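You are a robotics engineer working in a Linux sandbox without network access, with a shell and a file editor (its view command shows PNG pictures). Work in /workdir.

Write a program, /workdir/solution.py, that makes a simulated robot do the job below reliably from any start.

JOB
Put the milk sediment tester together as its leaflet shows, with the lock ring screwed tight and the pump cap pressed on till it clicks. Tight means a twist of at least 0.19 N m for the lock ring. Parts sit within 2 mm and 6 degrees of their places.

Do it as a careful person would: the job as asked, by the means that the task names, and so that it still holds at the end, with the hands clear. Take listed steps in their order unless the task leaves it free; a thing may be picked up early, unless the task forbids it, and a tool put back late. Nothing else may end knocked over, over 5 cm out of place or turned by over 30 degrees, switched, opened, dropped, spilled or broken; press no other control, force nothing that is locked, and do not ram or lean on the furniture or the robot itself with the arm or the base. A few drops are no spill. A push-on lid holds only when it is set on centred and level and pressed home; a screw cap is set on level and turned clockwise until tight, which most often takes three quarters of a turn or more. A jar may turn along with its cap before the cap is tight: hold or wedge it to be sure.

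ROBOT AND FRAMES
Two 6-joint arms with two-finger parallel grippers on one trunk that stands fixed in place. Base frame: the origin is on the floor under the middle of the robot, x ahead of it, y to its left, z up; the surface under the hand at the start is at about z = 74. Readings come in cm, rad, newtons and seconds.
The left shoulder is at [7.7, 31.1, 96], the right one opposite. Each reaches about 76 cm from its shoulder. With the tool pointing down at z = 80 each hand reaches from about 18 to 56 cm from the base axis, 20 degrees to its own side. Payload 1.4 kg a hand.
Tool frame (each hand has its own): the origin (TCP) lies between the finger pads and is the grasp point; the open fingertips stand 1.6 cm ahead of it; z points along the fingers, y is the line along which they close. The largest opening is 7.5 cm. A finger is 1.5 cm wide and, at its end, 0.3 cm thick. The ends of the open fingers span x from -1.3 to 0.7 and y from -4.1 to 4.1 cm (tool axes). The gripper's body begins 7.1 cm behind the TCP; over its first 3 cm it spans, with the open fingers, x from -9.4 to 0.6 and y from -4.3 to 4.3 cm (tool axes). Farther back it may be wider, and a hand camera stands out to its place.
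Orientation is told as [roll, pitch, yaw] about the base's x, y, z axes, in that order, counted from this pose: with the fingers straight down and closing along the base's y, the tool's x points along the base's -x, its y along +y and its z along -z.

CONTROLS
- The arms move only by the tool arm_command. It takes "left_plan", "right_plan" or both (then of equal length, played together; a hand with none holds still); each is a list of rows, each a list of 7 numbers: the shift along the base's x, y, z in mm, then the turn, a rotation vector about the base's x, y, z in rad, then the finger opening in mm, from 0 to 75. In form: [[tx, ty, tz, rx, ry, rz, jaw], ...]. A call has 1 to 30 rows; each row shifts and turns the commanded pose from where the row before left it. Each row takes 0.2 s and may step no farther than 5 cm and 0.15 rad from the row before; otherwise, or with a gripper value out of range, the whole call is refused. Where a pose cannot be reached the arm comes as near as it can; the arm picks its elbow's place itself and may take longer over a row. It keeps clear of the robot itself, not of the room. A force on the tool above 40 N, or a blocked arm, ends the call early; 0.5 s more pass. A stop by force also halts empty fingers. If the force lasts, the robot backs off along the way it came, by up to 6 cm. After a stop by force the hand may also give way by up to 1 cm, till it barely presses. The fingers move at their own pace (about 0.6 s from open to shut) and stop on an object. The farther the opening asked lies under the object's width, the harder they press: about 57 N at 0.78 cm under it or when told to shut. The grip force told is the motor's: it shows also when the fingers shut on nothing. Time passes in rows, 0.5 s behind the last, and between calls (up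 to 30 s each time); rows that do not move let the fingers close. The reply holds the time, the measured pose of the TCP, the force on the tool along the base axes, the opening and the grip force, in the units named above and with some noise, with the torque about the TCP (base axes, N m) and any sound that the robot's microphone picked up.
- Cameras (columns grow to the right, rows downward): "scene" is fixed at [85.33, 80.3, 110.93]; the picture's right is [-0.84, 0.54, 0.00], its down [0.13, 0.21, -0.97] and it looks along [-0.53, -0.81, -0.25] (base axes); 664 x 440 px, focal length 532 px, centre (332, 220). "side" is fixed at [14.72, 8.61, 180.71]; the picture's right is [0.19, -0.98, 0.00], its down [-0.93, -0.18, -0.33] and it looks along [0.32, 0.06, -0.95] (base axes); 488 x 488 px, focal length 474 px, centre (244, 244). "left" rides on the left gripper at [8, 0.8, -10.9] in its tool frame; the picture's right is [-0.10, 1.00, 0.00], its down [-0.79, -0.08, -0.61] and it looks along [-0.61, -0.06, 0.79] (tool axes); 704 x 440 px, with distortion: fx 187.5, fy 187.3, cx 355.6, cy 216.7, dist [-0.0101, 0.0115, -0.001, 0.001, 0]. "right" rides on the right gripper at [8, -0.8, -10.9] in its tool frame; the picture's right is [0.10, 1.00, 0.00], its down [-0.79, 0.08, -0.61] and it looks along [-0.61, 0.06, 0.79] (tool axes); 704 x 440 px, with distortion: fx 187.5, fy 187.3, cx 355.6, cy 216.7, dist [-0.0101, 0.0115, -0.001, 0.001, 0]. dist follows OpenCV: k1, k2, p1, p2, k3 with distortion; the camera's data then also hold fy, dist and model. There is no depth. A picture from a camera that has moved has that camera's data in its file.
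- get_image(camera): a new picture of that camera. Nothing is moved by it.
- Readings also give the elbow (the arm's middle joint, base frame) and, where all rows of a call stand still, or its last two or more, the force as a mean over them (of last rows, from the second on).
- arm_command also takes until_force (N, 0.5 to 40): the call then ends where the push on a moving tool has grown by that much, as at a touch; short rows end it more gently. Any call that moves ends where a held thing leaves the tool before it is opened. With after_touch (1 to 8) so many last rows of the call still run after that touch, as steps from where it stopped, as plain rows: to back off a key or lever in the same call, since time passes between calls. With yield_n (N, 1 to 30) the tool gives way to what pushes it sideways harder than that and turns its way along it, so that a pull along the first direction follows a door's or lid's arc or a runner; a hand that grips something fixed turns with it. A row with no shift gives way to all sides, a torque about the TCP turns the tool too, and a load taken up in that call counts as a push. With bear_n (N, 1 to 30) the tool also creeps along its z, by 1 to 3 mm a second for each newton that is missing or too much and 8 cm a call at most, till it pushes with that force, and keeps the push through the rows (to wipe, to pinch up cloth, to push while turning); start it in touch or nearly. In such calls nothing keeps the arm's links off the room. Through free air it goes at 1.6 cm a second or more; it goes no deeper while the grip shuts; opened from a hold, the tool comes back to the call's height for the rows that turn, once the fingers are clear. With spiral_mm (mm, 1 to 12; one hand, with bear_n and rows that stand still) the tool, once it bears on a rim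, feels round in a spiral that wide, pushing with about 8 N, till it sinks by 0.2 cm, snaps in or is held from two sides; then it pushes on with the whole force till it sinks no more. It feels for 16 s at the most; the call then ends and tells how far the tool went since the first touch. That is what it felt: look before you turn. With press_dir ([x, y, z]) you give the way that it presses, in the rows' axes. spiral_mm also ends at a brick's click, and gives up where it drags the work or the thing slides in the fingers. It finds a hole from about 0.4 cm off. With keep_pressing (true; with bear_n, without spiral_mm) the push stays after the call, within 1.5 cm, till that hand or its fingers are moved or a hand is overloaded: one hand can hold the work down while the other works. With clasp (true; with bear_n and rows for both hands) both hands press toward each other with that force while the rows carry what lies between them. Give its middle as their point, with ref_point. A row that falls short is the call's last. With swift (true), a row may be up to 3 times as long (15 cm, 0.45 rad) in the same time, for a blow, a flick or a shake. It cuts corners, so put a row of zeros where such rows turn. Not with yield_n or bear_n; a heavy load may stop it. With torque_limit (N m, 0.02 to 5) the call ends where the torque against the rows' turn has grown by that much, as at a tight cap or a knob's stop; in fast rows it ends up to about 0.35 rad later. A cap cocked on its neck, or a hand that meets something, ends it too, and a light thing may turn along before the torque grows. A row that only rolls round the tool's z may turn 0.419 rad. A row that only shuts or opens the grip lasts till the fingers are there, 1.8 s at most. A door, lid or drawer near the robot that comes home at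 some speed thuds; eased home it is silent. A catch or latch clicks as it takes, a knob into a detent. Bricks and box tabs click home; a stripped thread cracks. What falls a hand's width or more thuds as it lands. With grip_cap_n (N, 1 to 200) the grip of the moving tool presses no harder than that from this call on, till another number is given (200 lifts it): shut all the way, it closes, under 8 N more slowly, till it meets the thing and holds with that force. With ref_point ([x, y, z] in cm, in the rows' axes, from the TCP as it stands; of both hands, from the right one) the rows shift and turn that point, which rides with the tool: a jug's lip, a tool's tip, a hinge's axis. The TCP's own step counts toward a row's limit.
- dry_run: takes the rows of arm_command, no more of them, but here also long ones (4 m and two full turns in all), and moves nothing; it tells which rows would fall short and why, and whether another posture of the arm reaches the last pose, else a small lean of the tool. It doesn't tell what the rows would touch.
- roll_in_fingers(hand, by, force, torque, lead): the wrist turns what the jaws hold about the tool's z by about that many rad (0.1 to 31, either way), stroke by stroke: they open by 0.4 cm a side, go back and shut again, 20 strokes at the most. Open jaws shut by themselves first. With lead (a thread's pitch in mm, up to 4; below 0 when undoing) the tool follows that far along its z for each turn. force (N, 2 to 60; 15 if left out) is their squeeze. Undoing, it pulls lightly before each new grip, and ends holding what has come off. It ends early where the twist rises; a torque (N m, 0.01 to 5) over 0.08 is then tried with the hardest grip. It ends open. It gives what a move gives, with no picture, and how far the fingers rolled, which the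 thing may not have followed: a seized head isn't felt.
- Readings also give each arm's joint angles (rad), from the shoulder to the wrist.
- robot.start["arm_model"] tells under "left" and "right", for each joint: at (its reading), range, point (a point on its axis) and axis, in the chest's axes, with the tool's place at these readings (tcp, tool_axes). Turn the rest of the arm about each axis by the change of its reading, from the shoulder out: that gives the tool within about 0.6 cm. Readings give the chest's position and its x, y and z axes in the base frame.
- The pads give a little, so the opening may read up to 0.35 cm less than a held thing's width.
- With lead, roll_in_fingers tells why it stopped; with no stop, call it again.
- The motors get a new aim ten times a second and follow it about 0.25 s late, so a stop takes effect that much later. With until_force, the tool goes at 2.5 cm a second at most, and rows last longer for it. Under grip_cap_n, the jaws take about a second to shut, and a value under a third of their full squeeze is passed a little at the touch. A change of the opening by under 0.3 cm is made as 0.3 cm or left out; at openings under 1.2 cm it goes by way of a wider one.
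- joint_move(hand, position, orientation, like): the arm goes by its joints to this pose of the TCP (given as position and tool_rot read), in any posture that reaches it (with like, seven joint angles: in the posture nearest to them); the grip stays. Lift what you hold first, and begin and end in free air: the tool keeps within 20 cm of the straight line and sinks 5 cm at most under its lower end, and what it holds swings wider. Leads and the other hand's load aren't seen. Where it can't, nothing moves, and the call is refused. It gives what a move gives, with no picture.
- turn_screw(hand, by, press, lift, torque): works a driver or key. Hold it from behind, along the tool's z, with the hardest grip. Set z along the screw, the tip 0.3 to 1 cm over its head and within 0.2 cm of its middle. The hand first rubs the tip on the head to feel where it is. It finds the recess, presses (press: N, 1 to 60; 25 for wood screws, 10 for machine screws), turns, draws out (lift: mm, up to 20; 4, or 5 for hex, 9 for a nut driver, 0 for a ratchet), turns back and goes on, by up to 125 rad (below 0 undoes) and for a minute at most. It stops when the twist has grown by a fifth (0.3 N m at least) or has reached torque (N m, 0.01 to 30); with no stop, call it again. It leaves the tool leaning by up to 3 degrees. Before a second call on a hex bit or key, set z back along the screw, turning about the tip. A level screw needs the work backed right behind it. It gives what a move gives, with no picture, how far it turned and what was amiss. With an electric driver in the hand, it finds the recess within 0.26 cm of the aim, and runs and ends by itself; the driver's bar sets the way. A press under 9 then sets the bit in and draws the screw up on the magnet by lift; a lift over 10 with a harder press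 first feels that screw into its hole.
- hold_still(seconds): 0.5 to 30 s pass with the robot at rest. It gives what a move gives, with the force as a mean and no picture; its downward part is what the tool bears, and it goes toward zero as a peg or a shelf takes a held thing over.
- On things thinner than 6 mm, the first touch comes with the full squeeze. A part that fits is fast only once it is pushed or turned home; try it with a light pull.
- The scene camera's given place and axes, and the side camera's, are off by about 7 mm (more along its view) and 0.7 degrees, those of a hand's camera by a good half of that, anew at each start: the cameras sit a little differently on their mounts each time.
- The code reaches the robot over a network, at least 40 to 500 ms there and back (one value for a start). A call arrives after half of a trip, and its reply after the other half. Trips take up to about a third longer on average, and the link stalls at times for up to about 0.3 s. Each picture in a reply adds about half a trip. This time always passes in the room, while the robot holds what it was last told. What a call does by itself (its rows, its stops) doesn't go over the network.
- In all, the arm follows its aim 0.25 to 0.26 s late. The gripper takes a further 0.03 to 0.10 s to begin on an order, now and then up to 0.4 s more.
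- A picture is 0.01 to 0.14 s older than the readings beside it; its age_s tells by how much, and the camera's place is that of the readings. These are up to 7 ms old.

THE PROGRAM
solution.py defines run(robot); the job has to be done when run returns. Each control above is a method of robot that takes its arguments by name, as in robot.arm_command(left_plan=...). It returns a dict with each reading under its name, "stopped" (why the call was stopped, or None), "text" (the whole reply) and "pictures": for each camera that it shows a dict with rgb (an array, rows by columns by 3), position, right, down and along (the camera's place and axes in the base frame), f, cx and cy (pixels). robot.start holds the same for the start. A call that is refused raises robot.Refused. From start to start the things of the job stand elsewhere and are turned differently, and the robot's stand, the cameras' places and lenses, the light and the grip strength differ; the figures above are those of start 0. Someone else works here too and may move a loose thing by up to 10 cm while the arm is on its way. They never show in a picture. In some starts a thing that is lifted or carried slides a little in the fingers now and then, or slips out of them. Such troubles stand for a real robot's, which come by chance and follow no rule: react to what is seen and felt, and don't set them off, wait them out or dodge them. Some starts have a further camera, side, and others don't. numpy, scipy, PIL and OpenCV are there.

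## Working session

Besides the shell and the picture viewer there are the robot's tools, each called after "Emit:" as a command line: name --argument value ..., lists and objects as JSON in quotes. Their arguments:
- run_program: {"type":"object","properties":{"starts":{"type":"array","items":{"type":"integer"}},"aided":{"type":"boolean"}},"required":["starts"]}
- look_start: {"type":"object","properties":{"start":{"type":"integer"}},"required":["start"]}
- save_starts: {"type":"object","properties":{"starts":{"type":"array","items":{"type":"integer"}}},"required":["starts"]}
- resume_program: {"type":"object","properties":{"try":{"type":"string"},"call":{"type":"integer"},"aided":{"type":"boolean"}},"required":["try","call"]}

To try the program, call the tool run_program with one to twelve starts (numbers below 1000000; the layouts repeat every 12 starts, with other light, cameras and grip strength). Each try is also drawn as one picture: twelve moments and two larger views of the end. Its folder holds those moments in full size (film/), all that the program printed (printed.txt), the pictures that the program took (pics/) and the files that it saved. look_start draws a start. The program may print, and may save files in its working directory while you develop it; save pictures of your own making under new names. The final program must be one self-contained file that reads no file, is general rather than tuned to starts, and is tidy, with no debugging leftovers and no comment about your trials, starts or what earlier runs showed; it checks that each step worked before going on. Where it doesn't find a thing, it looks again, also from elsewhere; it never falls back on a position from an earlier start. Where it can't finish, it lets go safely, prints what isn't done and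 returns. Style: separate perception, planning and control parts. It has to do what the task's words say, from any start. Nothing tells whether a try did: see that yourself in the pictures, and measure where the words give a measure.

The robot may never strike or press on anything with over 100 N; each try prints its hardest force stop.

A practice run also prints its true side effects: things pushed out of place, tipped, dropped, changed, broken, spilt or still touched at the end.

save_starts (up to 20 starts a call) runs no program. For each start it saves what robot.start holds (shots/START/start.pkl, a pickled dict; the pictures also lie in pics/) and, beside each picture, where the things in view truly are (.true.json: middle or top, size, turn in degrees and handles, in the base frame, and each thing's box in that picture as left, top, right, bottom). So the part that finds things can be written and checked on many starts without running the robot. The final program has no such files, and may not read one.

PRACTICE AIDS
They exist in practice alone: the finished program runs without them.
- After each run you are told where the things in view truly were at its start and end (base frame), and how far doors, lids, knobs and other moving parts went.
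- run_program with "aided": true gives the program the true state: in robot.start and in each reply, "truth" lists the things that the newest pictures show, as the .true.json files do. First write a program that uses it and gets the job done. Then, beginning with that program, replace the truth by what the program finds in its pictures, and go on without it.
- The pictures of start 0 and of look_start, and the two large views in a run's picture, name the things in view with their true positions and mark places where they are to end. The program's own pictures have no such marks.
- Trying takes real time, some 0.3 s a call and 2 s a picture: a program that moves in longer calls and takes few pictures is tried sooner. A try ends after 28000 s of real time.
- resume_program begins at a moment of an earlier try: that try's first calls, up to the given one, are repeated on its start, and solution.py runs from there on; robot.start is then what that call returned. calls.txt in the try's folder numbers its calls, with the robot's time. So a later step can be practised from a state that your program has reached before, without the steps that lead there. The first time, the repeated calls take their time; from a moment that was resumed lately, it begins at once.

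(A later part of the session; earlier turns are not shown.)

View /workdir/w/a.png

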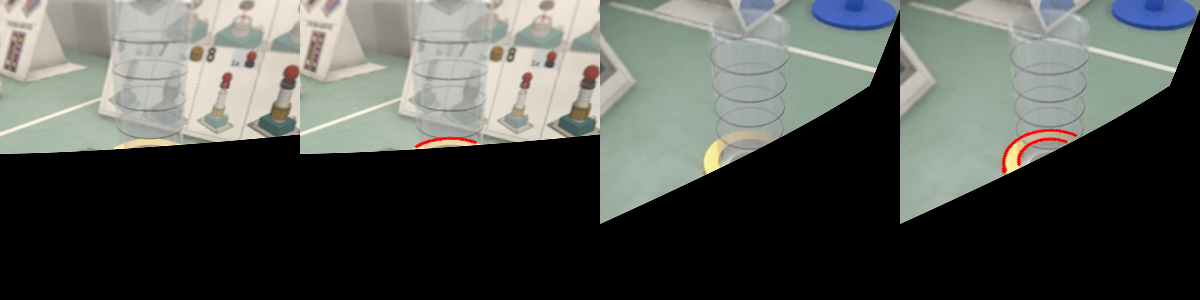

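```bash
cd /workdir; wc -l src/*; ls w; cat w/build.sh
```

```text
   154 src/a_head.py
   362 src/b_models.py
   233 src/c_percept.py
   177 src/d_calib.py
   265 src/e_find.py
   200 src/e_state.py
   339 src/f_plan.py
   198 src/g_control.py
   387 src/h_job.py
  2315 total
__pycache__
a.png
b.png
build.sh
cache
dbg.py
dev.py
e1.py
e2.py
ed.py
fing.py
fitk.py
geo1.py
geo2.py
hooks.py
kba.py
kin.py
lib.py
mech.py
mont.py
o1.txt
o2.txt
off.py
ortho.py
plot.py
reg.py
right.png
scen.py
scene.png
sfm.py
side.png
t1.py
t10.py
t11.py
t12.py
t13.py
t14.py
t15.py
t16.py
t17.py
t2.py
t20.py
t21.py
t22.py
t23.py
t24.py
t25.py
t26.py
t27.py
t28.py
t29.py
t3.py
t30.py
t31.py
t32.py
t33.py
t34.py
t35.py
t36.py
t37.py
t38.py
t39.py
t4.py
t40.py
t41.py
t42.py
t43.py
t44.py
t45.py
t46.py
t47.py
t48.py
t49.py
t5.py
t50.py
t6.py
t7.py
t8.py
t9.py
x1.py
x2.py
x_funnel.py
x_pad.py
x_press.py
x_slide.py
x_survey.py
x_tip.py
x_twist.py
#!/bin/bash
# build.sh final | dev [resume checkpoint] [extra file]
cd /workdir
cat src/*.py > solution.py
if [ "$1" = dev ]; then
  cat w/hooks.py >> solution.py
  [ -n "$3" ] && cat "$3" >> solution.py
  if [ -n "$2" ]; then echo "def run(robot): _run(robot,'$2')" >> solution.py; else echo "def run(robot): _run(robot)" >> solution.py; fi
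fi
python3 -m py_compile solution.py
```

```bash
cd /workdir; cat src/h_job.py
```

```text
# ======================================================================================
# Control: the job
# ======================================================================================

class Assembler:
    # Poses from which the left hand takes in the bench: x, y, z, heading, tilt, lean. The right one mirrors them.
    SURVEY = [(31, 29, 96, 15, 10, 0), (37, 27, 92, -20, 28, -15), (36, 15, 92, 25, 15, 10),
              (33, 6, 94, -10, 16, 0), (37, 9, 93, -55, 30, 15), (30, 18, 99, -20, 35, -10)]
    PARKED = (29, 33, 99, 0, 12, 0)
    REGIONS = [(-8, 0, 1), (-3, -20, 1), (-3, 20, 1), (8, -10, 1), (8, 10, 1), (-14, -14, 1), (-14, 14, 1), (0, -33, 1), (0, 33, 1)]
    PATIENCE = 20  # steps for one part
    TWIST = 0.45  # N m beyond the joints' friction: well over the 0.19 that is asked for

    def __init__(self, robot):
        self.link, self.place = Link(robot), WorkPlace()
        self.hands = left, right = [Hand(self.link, name) for name in HANDS]
        left.other, right.other = right, left
        self.views = []  # taken since anything was last moved
        self.random = np.random.default_rng(0)  # varies the viewpoints of repeated searches

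    # ---- moving about

    def space(self, hand, other_joints=None):
        """The room for a hand; it stays over the height of any part whose place is unknown."""
        unknown = [max(part.shape.height, 2 * part.shape.radius) for part in self.place.parts if part.pose is None]
        other = ArmBulk(hand.other, hand.other.joints if other_joints is None else other_joints)
        return Space(hand, [*obstacles(self.place, hand.load), other], hand.opening, hand.load, BENCH + max([0, *unknown]))

    def travel(self, hand, goal):
        if isinstance(goal, Pose):
            goal = hand.errors.readings_for(goal)
        if np.abs(goal - hand.joints).max() < 0.03:
            return
        for joints in plan_route(self.space(hand), hand.joints, goal):
            hand.move([joints])
            if norm(hand.pose.p - hand.errors.tool(joints).p) > 1.0:
                hand.move([joints])
            if norm(hand.pose.p - hand.errors.tool(joints).p) > 2.0:
                raise Failure(f"the {hand.name} arm did not get where it was sent")

    def take_station(self, hand, station):
        x, y, z, heading, tilt, lean = station
        self.travel(hand, Pose((x, hand.side * y, z), tool_axes(deg(hand.side * heading), deg(tilt), deg(hand.side * lean))))

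    def park(self, hand):
        self.take_station(hand, self.PARKED)

    def look(self, hand):
        self.link.rest()
        return hand.view()

    # ---- finding things

    def survey(self):
        for hand in self.hands:
            hand.calibrate_camera()
            self.park(hand)
        for shift in ((0, 0, 0), (3, -4, 3)):
            for hand in self.hands:
                for station in self.SURVEY:
                    self.take_station(hand, np.add(station, (*shift, 0, 0, 0)))
                    self.views.append(self.look(hand))
                self.park(hand)
            if self.place.calibrate(self.views):
                break
        else:
            raise Failure("the tester's foot was not found")
        for part in sorted(self.place.parts, key=lambda part: -part.clarity):
            if part.shape is SIEVE:  # it has no colour of its own, and needs a closer look
                part.last_seen = self.place.sieve_post
            else:
                self.place.search(part, self.views)

    def lose(self, part):
        self.place.lose(part)
        self.views = []

    def look_at(self, point, elevations):
        """Take in the surroundings of a point with each hand that can."""
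        for hand in self.hands:
            self.park(hand.other)
            hand.set_jaw(hand.SLIM)
            try:
                probe = hand.view(hand.first_shot[0])
                joints = plan_viewpoint(self.space(hand), probe, point + lattice(2, 2), self.place.things, [18, 22, 26, 32, 40], elevations)
            except Failure:
                continue
            self.travel(hand, joints)
            self.views.append(self.look(hand))
            self.place.locate(self.views[-1:], learn=True)

    def seek(self, part):
        """Find a part: look where it is suspected, else all over the work place."""
        place, visited, suspect = self.place, [], part.last_seen
        if suspect is not None and part is place.next_part and norm((suspect - place.foot.pose.p)[:2]) < 8:
            self.views = []
            self.look_at(place.seat_of(part).p + UP, [40, 55, 30])
            if len(self.views) > 1 and self.take_stock(part, self.views) is None or part.pose is not None:
                return
        regions = list(place.foot.pose.apply(np.add(self.REGIONS, self.random.uniform(-2, 2, 3) * (1, 1, 0))))
        while part.pose is None:
            if suspect is None or any(norm(suspect - point) < 4 for point in visited):
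                if not regions:
                    raise Failure("it was not found")
                suspect = regions.pop(0)
            visited.append(suspect)
            self.look_at(suspect, [68, 55, 42, 30])
            merit, pose = place.search(part, self.views[-14:])
            suspect = pose.apply(UP * part.core[1]) if merit > 0.45 and len(visited) < 10 else None

    # ---- picking and setting down

    def take_hold(self, part, transfer, force):
        hand, planned = transfer.hand, part.pose
        self.park(hand.other)
        grasp = planned @ transfer.hold
        hand.tried.append(grasp)
        hand.set_jaw(transfer.opening)
        self.travel(hand, grasp.shifted(6 * way_out(grasp)))
        for distance, reach in ((2.5, 1.5), (0.0, 0.6), (0.0, 0.3), (0.0, 0.3), (0.0, 0.3)):
            view = self.look(hand)
            if not self.place.track(part, [view], reach, learn=reach > 0.5):
                self.lose(part)
                self.back_off(hand, 6)
                raise Failure("it is no longer where it was seen")
            if norm(part.pose.p - planned.p) > 1.2 or angle_between(part.pose.axis, planned.axis) > deg(10):
                self.back_off(hand, 6)
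                raise Failure("it lies otherwise than it seemed")
            grasp = part.pose @ transfer.hold
            miss = grasp.shifted(distance * way_out(grasp)).minus(view.tool)
            tolerance = np.array([0.12, 0.12, min(0.12 * part.shape.height, 0.15)]) + 0.1 * distance
            if (np.abs(miss[:3]) < tolerance + 0.04).all():
                break
            hand.settle(hand.pose.stepped(miss), tolerance)
        self.views, hand.load = [], part
        part.in_hand, part.doubt = hand.pose.inverse @ part.pose, 0.6
        hand.shut(force)
        if not hand.holds(part):
            raise Failure("the fingers missed it")

    def pick(self, part, transfer):
        self.take_hold(part, transfer, part.grip.force)
        transfer.hand.glide(transfer.hand.pose.shifted(3 * UP))
        self.measure_held(transfer.hand, [transfer.hand])

    def measure_held(self, hand, lookers):
        views = [looker.view() for looker in lookers]
        if not self.place.track_held(hand.load, views):
            raise Failure("it is not in the fingers as it should be")
        return views[0].tool

    def back_off(self, hand, distance):
        hand.glide(hand.pose.shifted(distance * way_out(hand.pose)), 1.5)

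    def let_go(self, hand, distance=4):
        part, hand.load = hand.load, None
        part.pose = hand.pose @ part.in_hand
        hand.set_jaw(max(hand.opening, part.grip.width) + 1.3)
        self.back_off(hand, distance)

    def setting(self, hand, goals, rise):
        space = Space(hand, obstacles(self.place, hand.load), hand.load.grip.width + 1.3)
        hand.tried.append(plan_setting(space, hand, hand.load, goals, rise))
        return hand.tried[-1]

    def set_down(self, hand, goals):
        """Lay the held part on the bench."""
        part = hand.load
        self.park(hand.other)
        end = self.setting(hand, goals, 3)
        self.travel(hand, end.shifted(3 * UP))
        for height in (0.6, -0.1):
            view = hand.view()
            self.place.track_held(part, [view])
            goal = Body(part.shape, end @ part.in_hand)
            hand.glide(hand.pose.stepped(end.shifted(UP * (BENCH + height - lowest(goal))).minus(view.tool)))
        self.let_go(hand)

    # ---- fitting

    def bring_over(self, hand):
        """Carry the held part over its seat and have the other hand watch from the side. Gives the tool's axes."""
        part, watcher = hand.load, hand.other
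        rise = entry_rise(self.place, part)
        end = self.setting(hand, [self.place.seat_of(part)], rise)
        self.travel(hand, end.shifted(rise * UP))
        part.pose = hand.pose @ part.in_hand
        watcher.set_jaw(watcher.SLIM)
        sweep = [hand.errors.readings_for(end.shifted(shift)) for shift in access(end, rise)]
        targets = self.place.foot.pose.apply([2.3 * level(k) + UP * z for k in range(6) for z in (part.seat, part.seat + rise - 2)])
        loose = [thing for thing in self.place.parts if thing is not part and thing not in self.place.stack and thing.pose is not None]
        joints = plan_viewpoint(self.space(watcher, sweep), watcher.view(watcher.first_shot[0]), targets, loose,
                                [18, 21, 24, 28], [24, 14, 35], heading_of(end.R[:, 1]) - np.pi / 2)
        self.travel(watcher, joints)
        views = [self.look(watcher), hand.view()]
        self.place.locate(views, learn=True)
        self.place.check_stack(views)
        return end.R

    def offset_from(self, hand, gate):
        """Measure, with both cameras, how the held part stands to a gate. Gives the tool's pose and the offset."""
        tool = self.measure_held(hand, [hand, hand.other])
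        return tool, hand.load.pose.apply(UP * gate.own) - self.place.middle_of(gate)

    def line_up(self, hand, gate, axes):
        """Bring the held part upright and nearly in line over a gate. Gives the tool's axes for that, and the offset."""
        part = hand.load
        for _ in range(5):
            tool, offset = self.offset_from(hand, gate)
            if angle_between(axes @ part.in_hand.axis, UP) > deg(1):
                axes = rot_between(axes @ part.in_hand.axis, UP) @ axes
            if norm(offset[:2]) < 0.3 and offset[2] > 0.3 and angle_between(part.pose.axis, UP) < deg(1.8):
                return axes, offset
            over = self.place.middle_of(gate) + UP * max(offset[2], 1.0)
            goal = Pose(over - axes @ part.in_hand.apply(UP * gate.own), axes)
            hand.settle(hand.pose.stepped(goal.minus(tool)), (0.15, 0.15, 0.3))
        raise Failure("it can't be lined up")

    def pass_gate(self, hand, gate, axes):
        """Lower the held part through a gate, and try again until it is through and well centred."""
        part = hand.load
        for attempt in range(8):
            axes, offset = self.line_up(hand, gate, axes)
            full = min(gate.depth, max(part.in_hand.local(Gripper.CORNER)[2] - 0.1, 0.15)) if part.shape is SIEVE else gate.depth
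            for depth in (-0.45, full):
                if offset[2] > 0.15 - depth:
                    point = part.in_hand.apply(UP * gate.own)
                    hand.sink(point, hand.pose.apply(point) - offset, depth, gate.play)
                    offset = self.offset_from(hand, gate)[1]
            through = offset[2] < (-0.5 * full if full > 0 else 0.3)
            if through and (part.shape in (LOCK, CAP) or norm(offset[:2]) < 0.08 + 0.01 * attempt):
                return axes
            hand.lift(0.8)
        raise Failure("it does not go in")

    def take_stock(self, part, views):
        """See how a part has come to sit on the stack, and count it in if all is well. Else gives the fault."""
        if self.place.inspect(part, views) < 0.5:
            self.place.lose(part)
            return "it is not on the tester"
        fault = self.place.fault_of(part)
        if fault is None:
            self.place.add_to_stack(part)
        return fault

    def fit_in(self, hand):
        part, axes = hand.load, self.bring_over(hand)
        for gate in part.gates:
            axes = self.pass_gate(hand, gate, axes)
        self.let_go(hand)
        fault = self.take_stock(part, [self.look(hand), hand.other.view()])
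        if fault:
            raise Failure(fault)

    # ---- fastening

    def wind_up(self, hand, arc, axis_point, twist):
        """Follow an arc in small steps until the twist, measured at rest, is reached; tells whether it was."""
        for leg in zip(arc, arc[1:]):
            if hand.command(hand.steps(np.array(leg), 1.5) + [STILL] * 3):
                break
            if hand.twist(axis_point) > twist:
                return True
        return False

    def screw(self, ring):
        """Turn the ring clockwise, stroke by stroke, until it is down and tight."""
        hand, stroke = plan_strokes(self.place, ring, self.hands)
        self.park(hand.other)
        hand.set_jaw(7.5)
        start = stroke[0].shifted(UP * (ring.pose.p[2] - BENCH))
        self.travel(hand, start.shifted(6 * way_out(start)))
        snug = False
        for count in range(round(500 / len(stroke.p))):
            view, friction = self.look(hand), min(abs(hand.twist(ring.pose.p)), 0.25)
            self.place.locate([view])
            self.place.register([view], [ring.believe((0.03, 0.03, 0.2), 0.01)], learn=count == 0)
            height = ring.pose.p[2] - self.place.foot.pose.p[2]
            hand.settle(hand.pose.stepped(stroke[0].shifted(UP * height).minus(view.tool)), (0.12, 0.12, 0.2))
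            arc = hand.errors.readings_for(stroke.shifted(UP * (height - 0.1)))
            hand.shut(30)
            if not hand.holds(ring):
                break
            if not snug and height > ring.seat + 0.04:
                snug = bool(hand.command(hand.steps(arc, 1.5), torque_limit=self.TWIST))
            else:
                snug, ring.to_fasten = False, not self.wind_up(hand, arc, ring.pose.p, self.TWIST + friction)
            hand.set_jaw(7.5)
            if not ring.to_fasten:
                break
            hand.move(arc[norm(arc - hand.joints, axis=1).argmin()::-1], 2.0)
        hand.set_jaw(7.5)
        self.back_off(hand, 6)
        if ring.to_fasten or height > ring.seat + 0.3:
            ring.to_fasten = True
            self.lose(ring)
            raise Failure("it is not down and tight")

    def press(self, cap):
        """Take the cap by its collar and push it straight down until it clicks, by setting the command beyond it."""
        transfer = plan_press(self.place, cap, self.hands)
        self.take_hold(cap, transfer, 40)
        hand, heard, force = transfer.hand, len(self.link.sounds), 0
        joints = hand.joints
        give = -0.01 * hand.arm.jacobian(joints + hand.errors.values[:6], cap.pose.p)[2] / hand.arm.STIFFNESS
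        for push in range(7, 29, 3):
            stopped = hand.command(hand.steps(joints + np.outer([force, push], give), 0.8) + [STILL] * 3)
            force = 0 if stopped else push
            if stopped or len(self.link.sounds) > heard:
                break
        if force:
            hand.command(hand.steps(joints + np.outer([force, 0], give), 1.5) + [STILL] * 2)
        self.let_go(hand, 7)
        cap.to_fasten = not any("snap" in sound or "click" in sound for sound in self.link.sounds[heard:])
        if cap.to_fasten:
            self.lose(cap)
            raise Failure("it did not click")

    # ---- the sequence

    def free_hands(self):
        """Lay down what a hand still holds, and note what one has lost."""
        for hand in self.hands:
            part = hand.load
            if part is not None and hand.holds(part):
                hand.glide(hand.pose.shifted(3 * UP))
                self.set_down(hand, list(stages(self.place, part, [hand])))
            elif part is not None:
                self.let_go(hand)
                self.lose(part)
                part.last_seen[2] = BENCH + 1.5

    def advance(self):
        """Take the next step, from whatever state the work is in."""
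        self.free_hands()
        lost, part = [part for part in self.place.parts if part.pose is None], self.place.next_part
        if lost:
            self.seek(lost[0])
        elif part in self.place.stack:
            (self.screw if part.shape is LOCK else self.press)(part)
        elif self.place.is_caught(part):
            raise DeadEnd(f"the {part.name} lies threaded on the drain tube, and can't be taken off it without force")
        else:
            part, transfer = plan_transfer(self.place, self.hands)
            if not np.isfinite(transfer.cost):
                self.lose(part)
                raise Failure("there is no way to take hold of it")
            self.pick(part, transfer)
            if transfer.stage is None:
                self.fit_in(transfer.hand)
            else:
                self.set_down(transfer.hand, [transfer.stage])

    def assemble(self):
        attempts = collections.Counter()
        while (part := self.place.next_part) is not None and attempts[part] < self.PATIENCE:
            attempts[part] += 1
            try:
                self.advance()
            except Failure as failure:
                print(f"{part.name}: {failure}")
            if part is not self.place.next_part:
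                for hand in self.hands:
                    hand.tried.clear()

    def withdraw(self):
        for action in (self.free_hands, *(functools.partial(self.park, hand) for hand in self.hands * 2)):
            try:
                action()
            except Failure as failure:
                print(f"while withdrawing: {failure}")

    def run(self):
        try:
            self.survey()
            self.assemble()
        except (Failure, DeadEnd) as failure:
            print(failure)
        self.withdraw()
        undone = [part.name for part in self.place.parts if part not in self.place.stack or part.to_fasten]
        print("Not done: " + ", ".join(undone) if undone else "The tester is assembled.")


def run(robot):
    Assembler(robot).run()
```

```bash
cd /workdir; cat src/a_head.py src/b_models.py
```

```text
"""Assembles the milk sediment tester with a two-armed robot.

Lengths are in cm and angles in rad, in a frame in which the bench top is level at z = BENCH.

  Models      shapes of the parts, the tester's foot and the gripper
  Perception  self-calibration of the arms, finding the parts, measuring their poses
  Planning    kinematics, clearances, choice of grasps and paths
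  Control     guarded moves, picking, fitting, screwing, pressing, and the job's sequence
"""
import collections
import copy
import dataclasses
import functools
import itertools

import cv2
import numpy as np
from scipy.sparse.csgraph import dijkstra
from scipy.spatial import ConvexHull
from scipy.spatial.distance import cdist

BENCH = 74.0
HANDS = ("left", "right")
UP = np.array([0.0, 0.0, 1.0])
TOOL_DOWN = np.diag([-1.0, 1.0, -1.0])
deg = np.radians
norm = np.linalg.norm


def first(pair):
    return pair[0]


def unit(v):
    return v / np.maximum(norm(v, axis=-1, keepdims=True), 1e-12)


def rot(vector):
    return cv2.Rodrigues(np.asarray(vector, float))[0]


def rot_vector(R):
    v = np.array([R[2, 1] - R[1, 2], R[0, 2] - R[2, 0], R[1, 0] - R[0, 1]]) / 2
    s, c = norm(v), (np.trace(R) - 1) / 2
    if c < -0.99:
        return cv2.Rodrigues(R)[0].ravel()
    return v * (np.arctan2(s, c) / s if s > 1e-9 else 1.0)


def rot_between(a, b):
    """The least rotation that takes the unit vector a to b."""
    v = np.cross(a, b)
    if norm(v) < 1e-9:
        return np.eye(3) if a @ b > 0 else rot(np.pi * unit(np.cross(a, [0.3, 1.0, 0.1])))
    return rot(unit(v) * np.arctan2(norm(v), a @ b))


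def angle_between(a, b):
    return np.arctan2(norm(np.cross(a, b)), a @ b)


def orthonormal(M):
    u, _, vt = np.linalg.svd(M)
    return u @ vt


def axis_rot(k, angle):
    """The rotation about axis k (0, 1, 2 for x, y, z), for one angle or an array of them."""
    c, s, i, j = np.cos(angle), np.sin(angle), (k + 1) % 3, (k + 2) % 3
    R = np.zeros(np.shape(angle) + (3, 3))
    R[..., k, k], R[..., i, i], R[..., j, j], R[..., j, i], R[..., i, j] = 1, c, c, s, -s
    return R


def tool_axes(heading, tilt, lean=0.0):
    """Tool axes with the fingers tilted from straight down toward heading, and leaning sideways."""
    return axis_rot(2, heading) @ axis_rot(1, -tilt) @ axis_rot(0, lean) @ TOOL_DOWN


def heading_of(v):
    return np.arctan2(v[..., 1], v[..., 0])


def level(heading):
    """The horizontal unit vector with this heading."""
    return axis_rot(2, heading)[..., 0]


def wrapped(angle):
    return (angle + np.pi) % (2 * np.pi) - np.pi


def combinations(*values):
    """Every combination of the given values, as one flat array for each of them."""
    return [a.ravel() for a in np.meshgrid(*values, indexing="ij")]


def lattice(reach, step, axes=np.eye(3)):
    ticks = np.arange(-round(reach / step), round(reach / step) + 1) * step
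    return np.array(combinations(*[ticks] * len(axes))).T @ np.asarray(axes)


def times(R, v):
    return (R @ np.asarray(v, float)[..., None])[..., 0]


class Pose:
    """A rigid transform, or an array of them."""

    def __init__(self, p=(0, 0, 0), R=np.eye(3)):
        self.p, self.R = np.array(p, float), np.array(R, float)

    def __matmul__(self, other):
        return Pose(self.p + times(self.R, other.p), self.R @ other.R)

    def __getitem__(self, index):
        return Pose(self.p[index], self.R[index])

    @property
    def inverse(self):
        return Pose(-self.p @ self.R, self.R.T)

    @property
    def axis(self):
        return self.R[..., 2]

    def apply(self, X):
        if self.R.ndim == 2:
            return np.asarray(X) @ self.R.T + self.p
        return X @ self.R.swapaxes(1, 2) + self.p[:, None]

    def local(self, X):
        return (np.asarray(X) - self.p) @ self.R

    def shifted(self, shift):
        return Pose(self.p + shift, self.R)

    def turned(self, R, about):
        return Pose(about + times(R, self.p - about), R @ self.R)

    def stepped(self, step):
        return Pose(self.p + step[:3], rot(step[3:]) @ self.R)

    def minus(self, other):
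        """The step (shift, rotation vector) that leads from other to this pose."""
        return np.r_[self.p - other.p, rot_vector(self.R @ other.R.T)]


class Failure(Exception):
    """A step that did not work out."""


class DeadEnd(Exception):
    """A state from which the job can't be finished."""


# ======================================================================================
# Models
# ======================================================================================

STEP, DARK_LINE = 0, 1  # kinds of edges in a picture


def edge_rows(points, tangents, kind=STEP, weight=1.0, label=0):
    """Edge samples as rows of point, tangent, kind, weight and label."""
    n = len(points)
    return np.c_[points, np.broadcast_to(tangents, (n, 3)), np.tile([kind, weight, label], (n, 1))]


def line_edge(a, b, spacing, **how):
    a, b = np.asarray(a, float), np.asarray(b, float)
    n = max(2, int(norm(b - a) / spacing))
    return edge_rows(a + (b - a) * ((np.arange(n) + 0.5) / n)[:, None], unit(b - a), **how)


def circle_edge(centre, u, v, radius, spacing, **how):
    n = int(np.clip(2 * np.pi * radius / spacing, 10, 120))
    t = (np.arange(n) * 2 * np.pi / n)[:, None]
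    return edge_rows(centre + radius * (np.cos(t) * u + np.sin(t) * v), np.cos(t) * v - np.sin(t) * u, **how)


def grazing_normals(eye, point, direction, radius):
    """Normals of a cylinder along its two outlines, as seen from the eye."""
    d = eye - point
    d = d - (d @ direction) * direction
    c = radius / max(norm(d), 1e-9)
    if c >= 1:
        return []
    u = unit(d)
    return [c * u + s * np.sqrt(1 - c * c) * np.cross(direction, u) for s in (1, -1)]


def outside(excess):
    """Signed distance from a box, given how far a point lies beyond each pair of its faces."""
    return norm(excess.clip(min=0), axis=-1) + excess.max(-1).clip(max=0)


class Convex:
    """A convex solid that may hide things from a camera."""

    def __init__(self, corners):
        self.planes = np.unique(ConvexHull(corners).equations.round(6), axis=0)

    def hides(self, X, eye, margin=0.0):
        start = X @ self.planes[:, :3].T + self.planes[:, 3] - margin
        rate = (eye - X) @ self.planes[:, :3].T
        t = -start / np.where(np.abs(rate) < 1e-9, 1e-9, rate)
        enter = np.where(rate < 0, t, 0).max(1).clip(min=0)
        leave = np.where(rate >= 0, t, 1).min(1).clip(max=1)
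        return enter < leave


def box_corners(low, high):
    return np.array(list(itertools.product(*zip(low, high))), float)


class Turned:
    """A body of revolution about its z axis, with its foot at z = 0.

    outline: its opaque cross-section as (r, z) corners; circles: (r, z, weight) of its rims;
    walls: (r, z0, z1, weight) of its outer walls; marks: (r, z) of printed rings; ball: (r, z, half height);
    creases: the share of its weight that a rim keeps where it lies between two visible faces.
    """
    CELL = 0.025

    def __init__(self, outline, circles, walls, marks=(), ball=None, creases=1.0):
        self.outline, self.circles, self.walls = np.array(outline, float), circles, walls
        self.marks, self.ball, self.creases = marks, ball, creases
        self.radius = self.outline[:, 0].max()
        self.height = max(self.outline[:, 1].max(), max(w[2] for w in walls), sum(ball[1:]) if ball else 0)
        self.drums = [w[:3] for w in walls]
        grid = np.zeros((int(self.height / self.CELL) + 6, int(self.radius / self.CELL) + 6), np.uint8)
        cv2.fillPoly(grid, [np.round(self.outline / self.CELL + [0, 2]).astype(np.int32)], 1)
        if ball:
            r, z, half = (round(size / self.CELL) for size in ball)
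            cv2.ellipse(grid, (0, z + 2), (r, half), 0, 0, 360, 1, -1)
        self.solid = cv2.erode(grid, np.ones((3, 3), np.uint8)).astype(bool)

    def hides(self, X, eye):
        centre, reach = UP * self.height / 2, np.hypot(self.radius, self.height / 2)
        ray = unit(eye - X)
        middle = ((centre - X) * ray).sum(1)
        half = np.sqrt((reach ** 2 - ((centre - X) ** 2).sum(1) + middle ** 2).clip(min=0))
        near, far = (middle - half).clip(min=0.06), np.minimum(middle + half, norm(eye - X, axis=1))
        hidden, test = np.zeros(len(X), bool), np.flatnonzero(far > near)
        if len(test):
            t = near[test, None] + (far - near)[test, None] * np.linspace(0, 1, 48) ** 1.5
            P = X[test, None] + t[..., None] * ray[test, None]
            i = np.round(P[..., 2] / self.CELL + 2).astype(int).clip(0, self.solid.shape[0] - 1)
            j = np.round(np.hypot(P[..., 0], P[..., 1]) / self.CELL).astype(int).clip(0, self.solid.shape[1] - 1)
            hidden[test] = self.solid[i, j].any(1)
        return hidden

    def gap(self, X):
        """Distance of points from the body, taken as solid within its walls."""
        r, z = np.hypot(X[..., 0], X[..., 1]), X[..., 2]
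        gaps = [outside(np.stack([r - radius, np.maximum(z0 - z, z - z1)], -1)) for radius, z0, z1 in self.drums]
        if self.ball:
            gaps.append(np.hypot(r, (np.abs(z - self.ball[1]) - self.ball[2] + self.ball[0]).clip(min=0)) - self.ball[0])
        return np.min(gaps, 0)

    def edges(self, eye, spacing):
        ex, ey = np.eye(3)[:2]
        rows = [circle_edge(UP * z, ex, ey, r, spacing, weight=w, label=k) for k, (r, z, w) in enumerate(self.circles)]
        for rim in rows:
            facing = (eye - rim[:, :3]) * (rim[:, :3] - UP * self.height / 2)
            rim[(facing[:, :2].sum(1) > 0) & (facing[:, 2] > 0), 7] *= self.creases
        rows += [circle_edge(UP * z, ex, ey, r, spacing, kind=DARK_LINE, label=20 + k) for k, (r, z) in enumerate(self.marks)]
        for k, (r, z0, z1, w) in enumerate(self.walls):
            rows += [line_edge(r * n + UP * z0, r * n + UP * z1, spacing, weight=w, label=40 + k)
                     for n in grazing_normals(eye, np.zeros(3), UP, r)]
        if self.ball:
            sizes, centre = np.array(self.ball)[[0, 0, 2]], UP * self.ball[1]
            toward = (eye - centre) / sizes
            c, R = min(1 / norm(toward), 0.99), sizes[:, None] * rot_between(UP, unit(toward))
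            rows.append(circle_edge(centre + c * R[:, 2], R[:, 0], R[:, 1], np.sqrt(1 - c * c), spacing / sizes[0], label=60))
        rows = np.vstack(rows)
        return rows[~self.hides(rows[:, :3], eye)]


class Block:
    """A box with rounded edges, standing on z = 0, centred on the z axis."""

    def __init__(self, size, rounding, creases, foot=1.0):
        self.half, self.rounding, self.creases, self.foot = np.array(size) / 2, rounding, creases, foot
        self.centre = UP * size[2] / 2
        inner = self.half - 0.3 * rounding - 0.03
        self.solid = Convex(box_corners(self.centre - inner, self.centre + inner))

    def hides(self, X, eye):
        return self.solid.hides(X, eye)

    def gap(self, X):
        return outside(np.abs(X - self.centre) - self.half)

    def edges(self, eye, spacing):
        rows, core, axes = [], self.half - self.rounding, np.eye(3)
        for k, si, sj in itertools.product(range(3), (1, -1), (1, -1)):
            a, b, along = si * axes[(k + 1) % 3], sj * axes[(k + 2) % 3], axes[k]
            middle = self.centre + (a + b) * core
            normals = [n for n in grazing_normals(eye, middle, along, self.rounding) if n @ a >= 0 and n @ b >= 0]
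            weight = self.foot if (a + b)[2] < 0 else 1.0
            label = k + 3 * int((a + b)[2] < 0)
            if not normals and self.creases and min((eye - middle) @ a, (eye - middle) @ b) > 0:
                normals, weight, label = [unit(a + b)], self.creases, label + 6
            for n in normals:
                point, length = middle + self.rounding * n, core[k] - 0.2
                if length > 0.3:
                    rows.append(line_edge(point - length * along, point + length * along, spacing, weight=weight, label=label))
        return np.vstack(rows) if rows else np.zeros((0, 9))


class Group:
    """Several shapes, each at its own offset."""

    def __init__(self, *members):
        self.members = [(shape, np.array(offset, float)) for shape, offset in members]

    def hides(self, X, eye, but=None):
        hidden = np.zeros(len(X), bool)
        for k, (shape, offset) in enumerate(self.members):
            if k != but:
                hidden |= shape.hides(X - offset, eye - offset)
        return hidden

    def gap(self, X):
        return np.min([shape.gap(X - offset) for shape, offset in self.members], 0)

    def edges(self, eye, spacing):
        parts = []
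        for k, (shape, offset) in enumerate(self.members):
            rows = shape.edges(eye - offset, spacing)
            rows[:, :3] += offset
            rows[:, 8] += 100 * k
            parts.append(rows[~self.hides(rows[:, :3], eye, but=k)])
        return np.vstack(parts)


def tube(inner, outer, height):
    return [(inner, 0), (outer, 0), (outer, height), (inner, height)]


def plain_disc(radius, height, foot, creases):
    return Turned(tube(0, radius, height), [(radius, height, 1), (radius, 0, foot)], [(radius, 0, height, 1)], creases=creases)


# The tester's foot, with x toward the leaflet, and the tray that stands beside it.
NECK_TOP = 7.0
NECK = Turned(tube(1.6, 2.33, 2.4), [(2.34, 2.4, 1), (1.58, 2.4, 1)], [(2.33, 0.2, 2.2, 0.7)])
FOOT = Group((Block((11.87, 13.8, 0.8), 0.1, 0.25, 0.4), (0, 0, 0)),
             (Block((8.2, 8.2, 3.58), 0.6, 0, 0.7), (0, 0, 0.8)),
             (NECK, (0, 0, 4.6)))
DRAIN = np.array([8.5, 0.0, 0.0])  # where the foot's drain tube runs down into the bench
POST = Turned(tube(0, 1.1, 1.6), [(1.1, 0, 0.3), (1.1, 1.56, 0.2)], [(1.1, 0, 1.6, 0.7)])
CUP = Turned(tube(1.5, 2.0, 1.6), [(2.0, 1.6, 0.5), (1.5, 1.6, 0.5)], [(2.0, 0, 1.6, 0.7)])
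TRAY = Group((Block((21, 8.05, 0.65), 0.08, 0.5, 0.7), (0, 0, 0.03)),
             (POST, (-7, 0, 0.6)), (POST, (0, 0, 0.6)), (CUP, (7, 0, 0.6)))
TRAY_BESIDE_FOOT = Pose((-2, 14, 0))
FLAT_TOPS = {FOOT: (0.83, 4.41), TRAY: (0.68, 2.2)}  # the heights at which a loose part may lie on them
LEAFLET_WIDTH = 44

INSERT = Turned([(0.5, 0), (1.55, 0), (1.55, 1.2), (2.25, 1.2), (2.25, 2.3), (1.8, 2.3), (1.8, 1.9), (0.5, 1.9)],
                [(2.24, 2.3, 1), (1.83, 2.27, 0.6), (2.25, 1.2, 1), (1.55, 0.03, 0.7), (0.5, 1.9, 0.5), (0.5, 0, 0.5)],
                [(2.24, 1.2, 2.3, 1), (1.55, 0, 1.2, 1)])
SIEVE = plain_disc(1.73, 1.0, 0.6, 1)
SEAL = Turned(tube(1.8, 2.25, 1.4), [(2.24, 1.36, 1), (1.8, 1.38, 0.7), (2.24, 0.04, 1), (1.8, 0.04, 1)], [(2.25, 0, 1.4, 1)])
PAD = plain_disc(1.675, 0.4, 1, 0.3)
BARREL = Turned([(1.3, 0), (1.65, 0), (1.65, 0.4), (2.25, 0.4), (2.25, 0.8), (1.3, 0.8)],
                [(2.23, 0.8, 1), (1.31, 0.82, 0.8), (2.24, 0.4, 0.7), (1.65, 0, 0.4), (1.85, 10, 0.7)],
                [(2.25, 0.4, 0.8, 1), (1.87, 1.0, 10, 0.6), (1.65, 0, 0.4, 0.3)],
                marks=[(1.88, 4 + 1.5 * k) for k in range(4)])
LOCK = Turned([(2.4, 0), (2.88, 0), (2.88, 4.5), (1.96, 4.5), (1.96, 4.0), (2.4, 4.0)],
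              [(2.85, 4.5, 1), (1.95, 4.5, 1), (2.88, 0.03, 1), (2.42, 0, 0.5)], [(2.89, 0, 4.3, 1)], marks=[(2.87, 4.0)])
CAP = Turned([(1.95, 0), (2.37, 0), (2.37, 1.9), (0.8, 1.9), (0.8, 3.5), (0, 3.5), (0, 1.2), (1.95, 1.2)],
             [(2.37, 0, 1), (2.37, 1.9, 0.8), (1.97, 0, 0.3)], [(2.37, 0, 1.9, 1)], ball=(2.45, 5.39, 2.73))


@dataclasses.dataclass
class Grip:
    """How a part is held."""
    width: float
    force: float  # N
    depth: float  # of the part's axis in the fingers
    low: float  # how far down on the part the fingertips reach
    angle: float  # the best one between the fingers and the part's axis, in degrees
    low_inverted: float = None  # like low, for a part that may come to stand on its head


@dataclasses.dataclass
class Gate:
    """A narrow place on a part's way down: own (a height on the part) passes height on its mate, and depth more."""
    mate: object
    height: float
    depth: float
    play: float = 0.07
    own: float = 0.0


def beads(*knots):
    """Overlapping spheres (x, y, z, r) along a line through the given ones."""
    rows = [np.array(knots[0], float)[None]]
    for a, b in zip(np.array(knots, float), np.array(knots[1:], float)):
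        n = int(np.ceil(norm(b[:3] - a[:3]) / (0.35 + 0.6 * (a[3] + b[3]))))
        rows.append(np.linspace(a, b, n + 1)[1:])
    return np.vstack(rows)


class Gripper:
    """The hand at one opening, in its tool frame."""
    CORNER = np.array([0.6, 0.0, 1.6])  # of a fingertip, on the side of the camera
    GRASP = np.array([(0, 0, 1, 1.6), (1, 0, 0, 0.6), (-0.77, 0, 0.64, 1.52), (0, 1, 0, 0.4), (0, -1, 0, 0.4)])  # planes round where they pinch
    OUTLINE = ([(0.6, 0.29, 1.5), (0.6, 0.51, 0.3), (0.6, 0.67, -0.7), (0.6, 1.0, -1.7), (0.6, 2.22, -4.6)],
               [(-0.6, 0.02, 1.5), (-1.23, 0.01, 0.8), (-1.98, 0.03, 0), (-4.68, 0.21, -3)],
               [(0.6, 0.06, 1.6), (0.6, 0.18, 1.6)])  # of a finger: its outer edge, its inner edge and its tip
    FINGER = np.vstack([beads((0.48, 0, 1.6, 0.12), (0.3, 0, -0.7, 0.3), (-0.6, 0, -5.6, 1.2), (-8.2, 0, -5.9, 1.2)),
                        beads((0, 0, 1.6, 0.12), (-0.6, 0, 1.6, 0.12), (-2.4, 0, -0.8, 0.3), (-5.6, 0, -4.2, 0.8)),
                        beads((-0.8, 0, 0, 0.25), (-3.0, 0, -4.0, 0.9))])
    BODY = np.vstack([*(beads((-0.9, y, -8.3, 1.5), (-7.9, y, -8.3, 1.5)) for y in (-3, 0, 3)),
                      beads((-4.4, 0, -12, 3), (-4.4, 0, -17, 3)),
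                      beads((0, 0, -12, 0.7), (7, 0, -12, 0.7)), [(8.7, 0, -11.8, 1.7)]])

    def __init__(self, opening):
        self.half = h = opening / 2
        tip = box_corners((-0.65, 0, 1.55), (0.6, 0.28, 1.6))
        neck = box_corners((-2.7, 0.05, -0.75), (0.6, 0.68, -0.7))
        root = [(-5.5, 0.2, -3.7), *box_corners((-9.2, 0.2, -7), (0.6, 2.5, -5.2))]
        self.pieces = [Convex((np.array(piece) + (0, h, 0)) * (1, side, 1)) for piece in ([*tip, *neck], [*neck, *root]) for side in (1, -1)]
        self.pieces += [Convex(box_corners((-9.4, -4.6, -9.5), (0.7, 4.6, -5.7))), Convex(box_corners((-7.3, -3, -22), (-1.5, 3, -9)))]
        finger = self.FINGER + np.outer(h + self.FINGER[:, 3], (0, 1, 0, 0))
        self.spheres = np.vstack([finger, finger * (1, -1, 1, 1), self.BODY])
        self.spheres[:, 3] += np.minimum(0.07 * norm(self.spheres[:, [0, 2]] - (0, 1.6), axis=1), 0.8)

    def hides(self, X, eye, margin=0.1):
        return np.any([piece.hides(X, eye, margin) for piece in self.pieces], 0)

    def edges(self, eye, spacing):
        """The fingers' outline as the hand's own camera sees it."""
        lines = [(np.array(line) + (0, self.half, 0)) * (1, side, 1) for line in self.OUTLINE for side in (1, -1)]
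        return np.vstack([line_edge(a, b, spacing) for line in lines for a, b in zip(line, line[1:])])


class Arm:
    """Kinematics of one arm: a swivel, three parallel hinges, a sideways hinge and a roll."""
    STIFFNESS = np.array([80, 80, 80, 10, 10, 10.0])  # N m per rad

    def __init__(self, model, chest):
        used = [0, 1, 3, 4, 5, 6]
        at, point = np.array(model["at"])[used], np.array(model["point"])[used] + chest
        self.limits = np.array(model["range"])[used]
        self.base = point[0] * (1, 1, 0)
        tool = Pose(np.array(model["tcp"]) + chest, orthonormal(np.array(model["tool_axes"]).T))
        wrist = point[5] + ((point[4] - point[5]) @ tool.axis) * tool.axis
        self.wrist_in_tool = tool.local(wrist)
        chain = np.array([((p - self.base) @ level(heading_of(wrist - self.base)), p[2]) for p in (*point[1:4], wrist)])
        self.shoulder, links = chain[0], np.diff(chain, axis=0)
        self.lengths = norm(links, axis=1)
        self.slants = wrapped(np.arctan2(*links.T) - np.cumsum(at[1:4]))

    def joint_points(self, q):
        """Shoulder, elbow, the wrist's hinge and the wrist's middle."""
        angles = np.cumsum(q[..., 1:4], -1) + self.slants
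        links = self.lengths[:, None] * np.stack([np.sin(angles), np.cos(angles)], -1)
        chain = self.shoulder + np.concatenate([0 * links[..., :1, :], np.cumsum(links, -2)], -2)
        return self.base + chain[..., :1] * level(q[..., :1]) + chain[..., 1:] * UP

    def hinge_axes(self, q):
        return axis_rot(2, q[..., 0]) @ axis_rot(1, q[..., 1:4].sum(-1) - np.pi)

    def forward(self, q):
        R = self.hinge_axes(q) @ axis_rot(0, np.pi / 2 - q[..., 4]) @ axis_rot(2, -q[..., 5]) @ TOOL_DOWN
        return Pose(self.joint_points(q)[..., 3, :] - times(R, self.wrist_in_tool), R)

    def inverse(self, pose):
        """Joint angles for the pose, with the elbow up; out of reach they have the arm stretched."""
        wrist = pose.p + times(pose.R, self.wrist_in_tool) - self.base
        swivel = heading_of(wrist)
        M = axis_rot(2, -swivel) @ pose.R @ TOOL_DOWN
        pitch = np.arctan2(M[..., 0, 2], M[..., 2, 2]) + np.pi
        upper, fore, last = self.lengths
        r = np.hypot(wrist[..., 0], wrist[..., 1]) - self.shoulder[0] - last * np.sin(pitch + self.slants[2])
        z = wrist[..., 2] - self.shoulder[1] - last * np.cos(pitch + self.slants[2])
        bend = np.arccos(((r * r + z * z - upper ** 2 - fore ** 2) / (2 * upper * fore)).clip(-1, 1))
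        lift = np.arctan2(r, z) - np.arctan2(fore * np.sin(bend), upper + fore * np.cos(bend))
        second, third = lift - self.slants[0], lift + bend - self.slants[1]
        return np.stack([swivel, second, third - second, pitch - third,
                         np.pi / 2 + np.arcsin(M[..., 1, 2].clip(-1, 1)), -np.arctan2(M[..., 1, 0], M[..., 1, 1])], -1)

    def leeway(self, q):
        """How far the joints are from their nearest limit; the elbow must stay well bent."""
        to_limits = np.minimum(q - self.limits[:, 0], self.limits[:, 1] - q).min(-1)
        return np.minimum(to_limits, 0.5 * (q[..., 2] - deg(28)))

    def axes(self, q):
        """The joints' axes and a point on each."""
        hinge, points = self.hinge_axes(q), self.joint_points(q)
        axes = np.stack([UP + 0 * hinge[..., 0], *[hinge[..., 1]] * 3, -hinge[..., 0], self.forward(q).axis], -2)
        return axes, np.concatenate([self.base + 0 * points[..., :1, :], points, points[..., 3:, :]], -2)

    def jacobian(self, q, point):
        axes, through = self.axes(q)
        return np.vstack([np.cross(axes, point - through).T, axes.T])

    def weight_torques(self, q):
        """Roughly what the arm's own weight asks of each joint, in N m."""
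        (axes, at), tool = self.axes(q), self.forward(q)
        masses = [(1.0, at[..., 1:3, :].mean(-2), 1), (1.0, at[..., 2:4, :].mean(-2), 2), (0.4, at[..., 3, :], 2),
                  (0.4, at[..., 4, :], 4), (0.7, tool.p + times(tool.R, (-4, 0, -10)), 5)]
        return sum(0.098 * mass * (np.cross(UP, middle[..., None, :] - at) * axes).sum(-1) * (np.arange(6) <= last)
                   for mass, middle, last in masses)

    def link_spheres(self, q):
        """Spheres round the forearm and the wrist's motors: their middles and radii."""
        _, elbow, hinge, wrist = np.moveaxis(self.joint_points(q), -2, 0)
        outward = self.hinge_axes(q)[..., 0]
        middles = [elbow + t * (hinge - elbow) for t in (0, 0.25, 0.5, 0.75, 1)] + [wrist + 3 * outward, wrist + 6 * outward]
        return np.stack(middles, -2), np.array([6, 6, 6, 6, 5.5, 4.2, 4.2])
```

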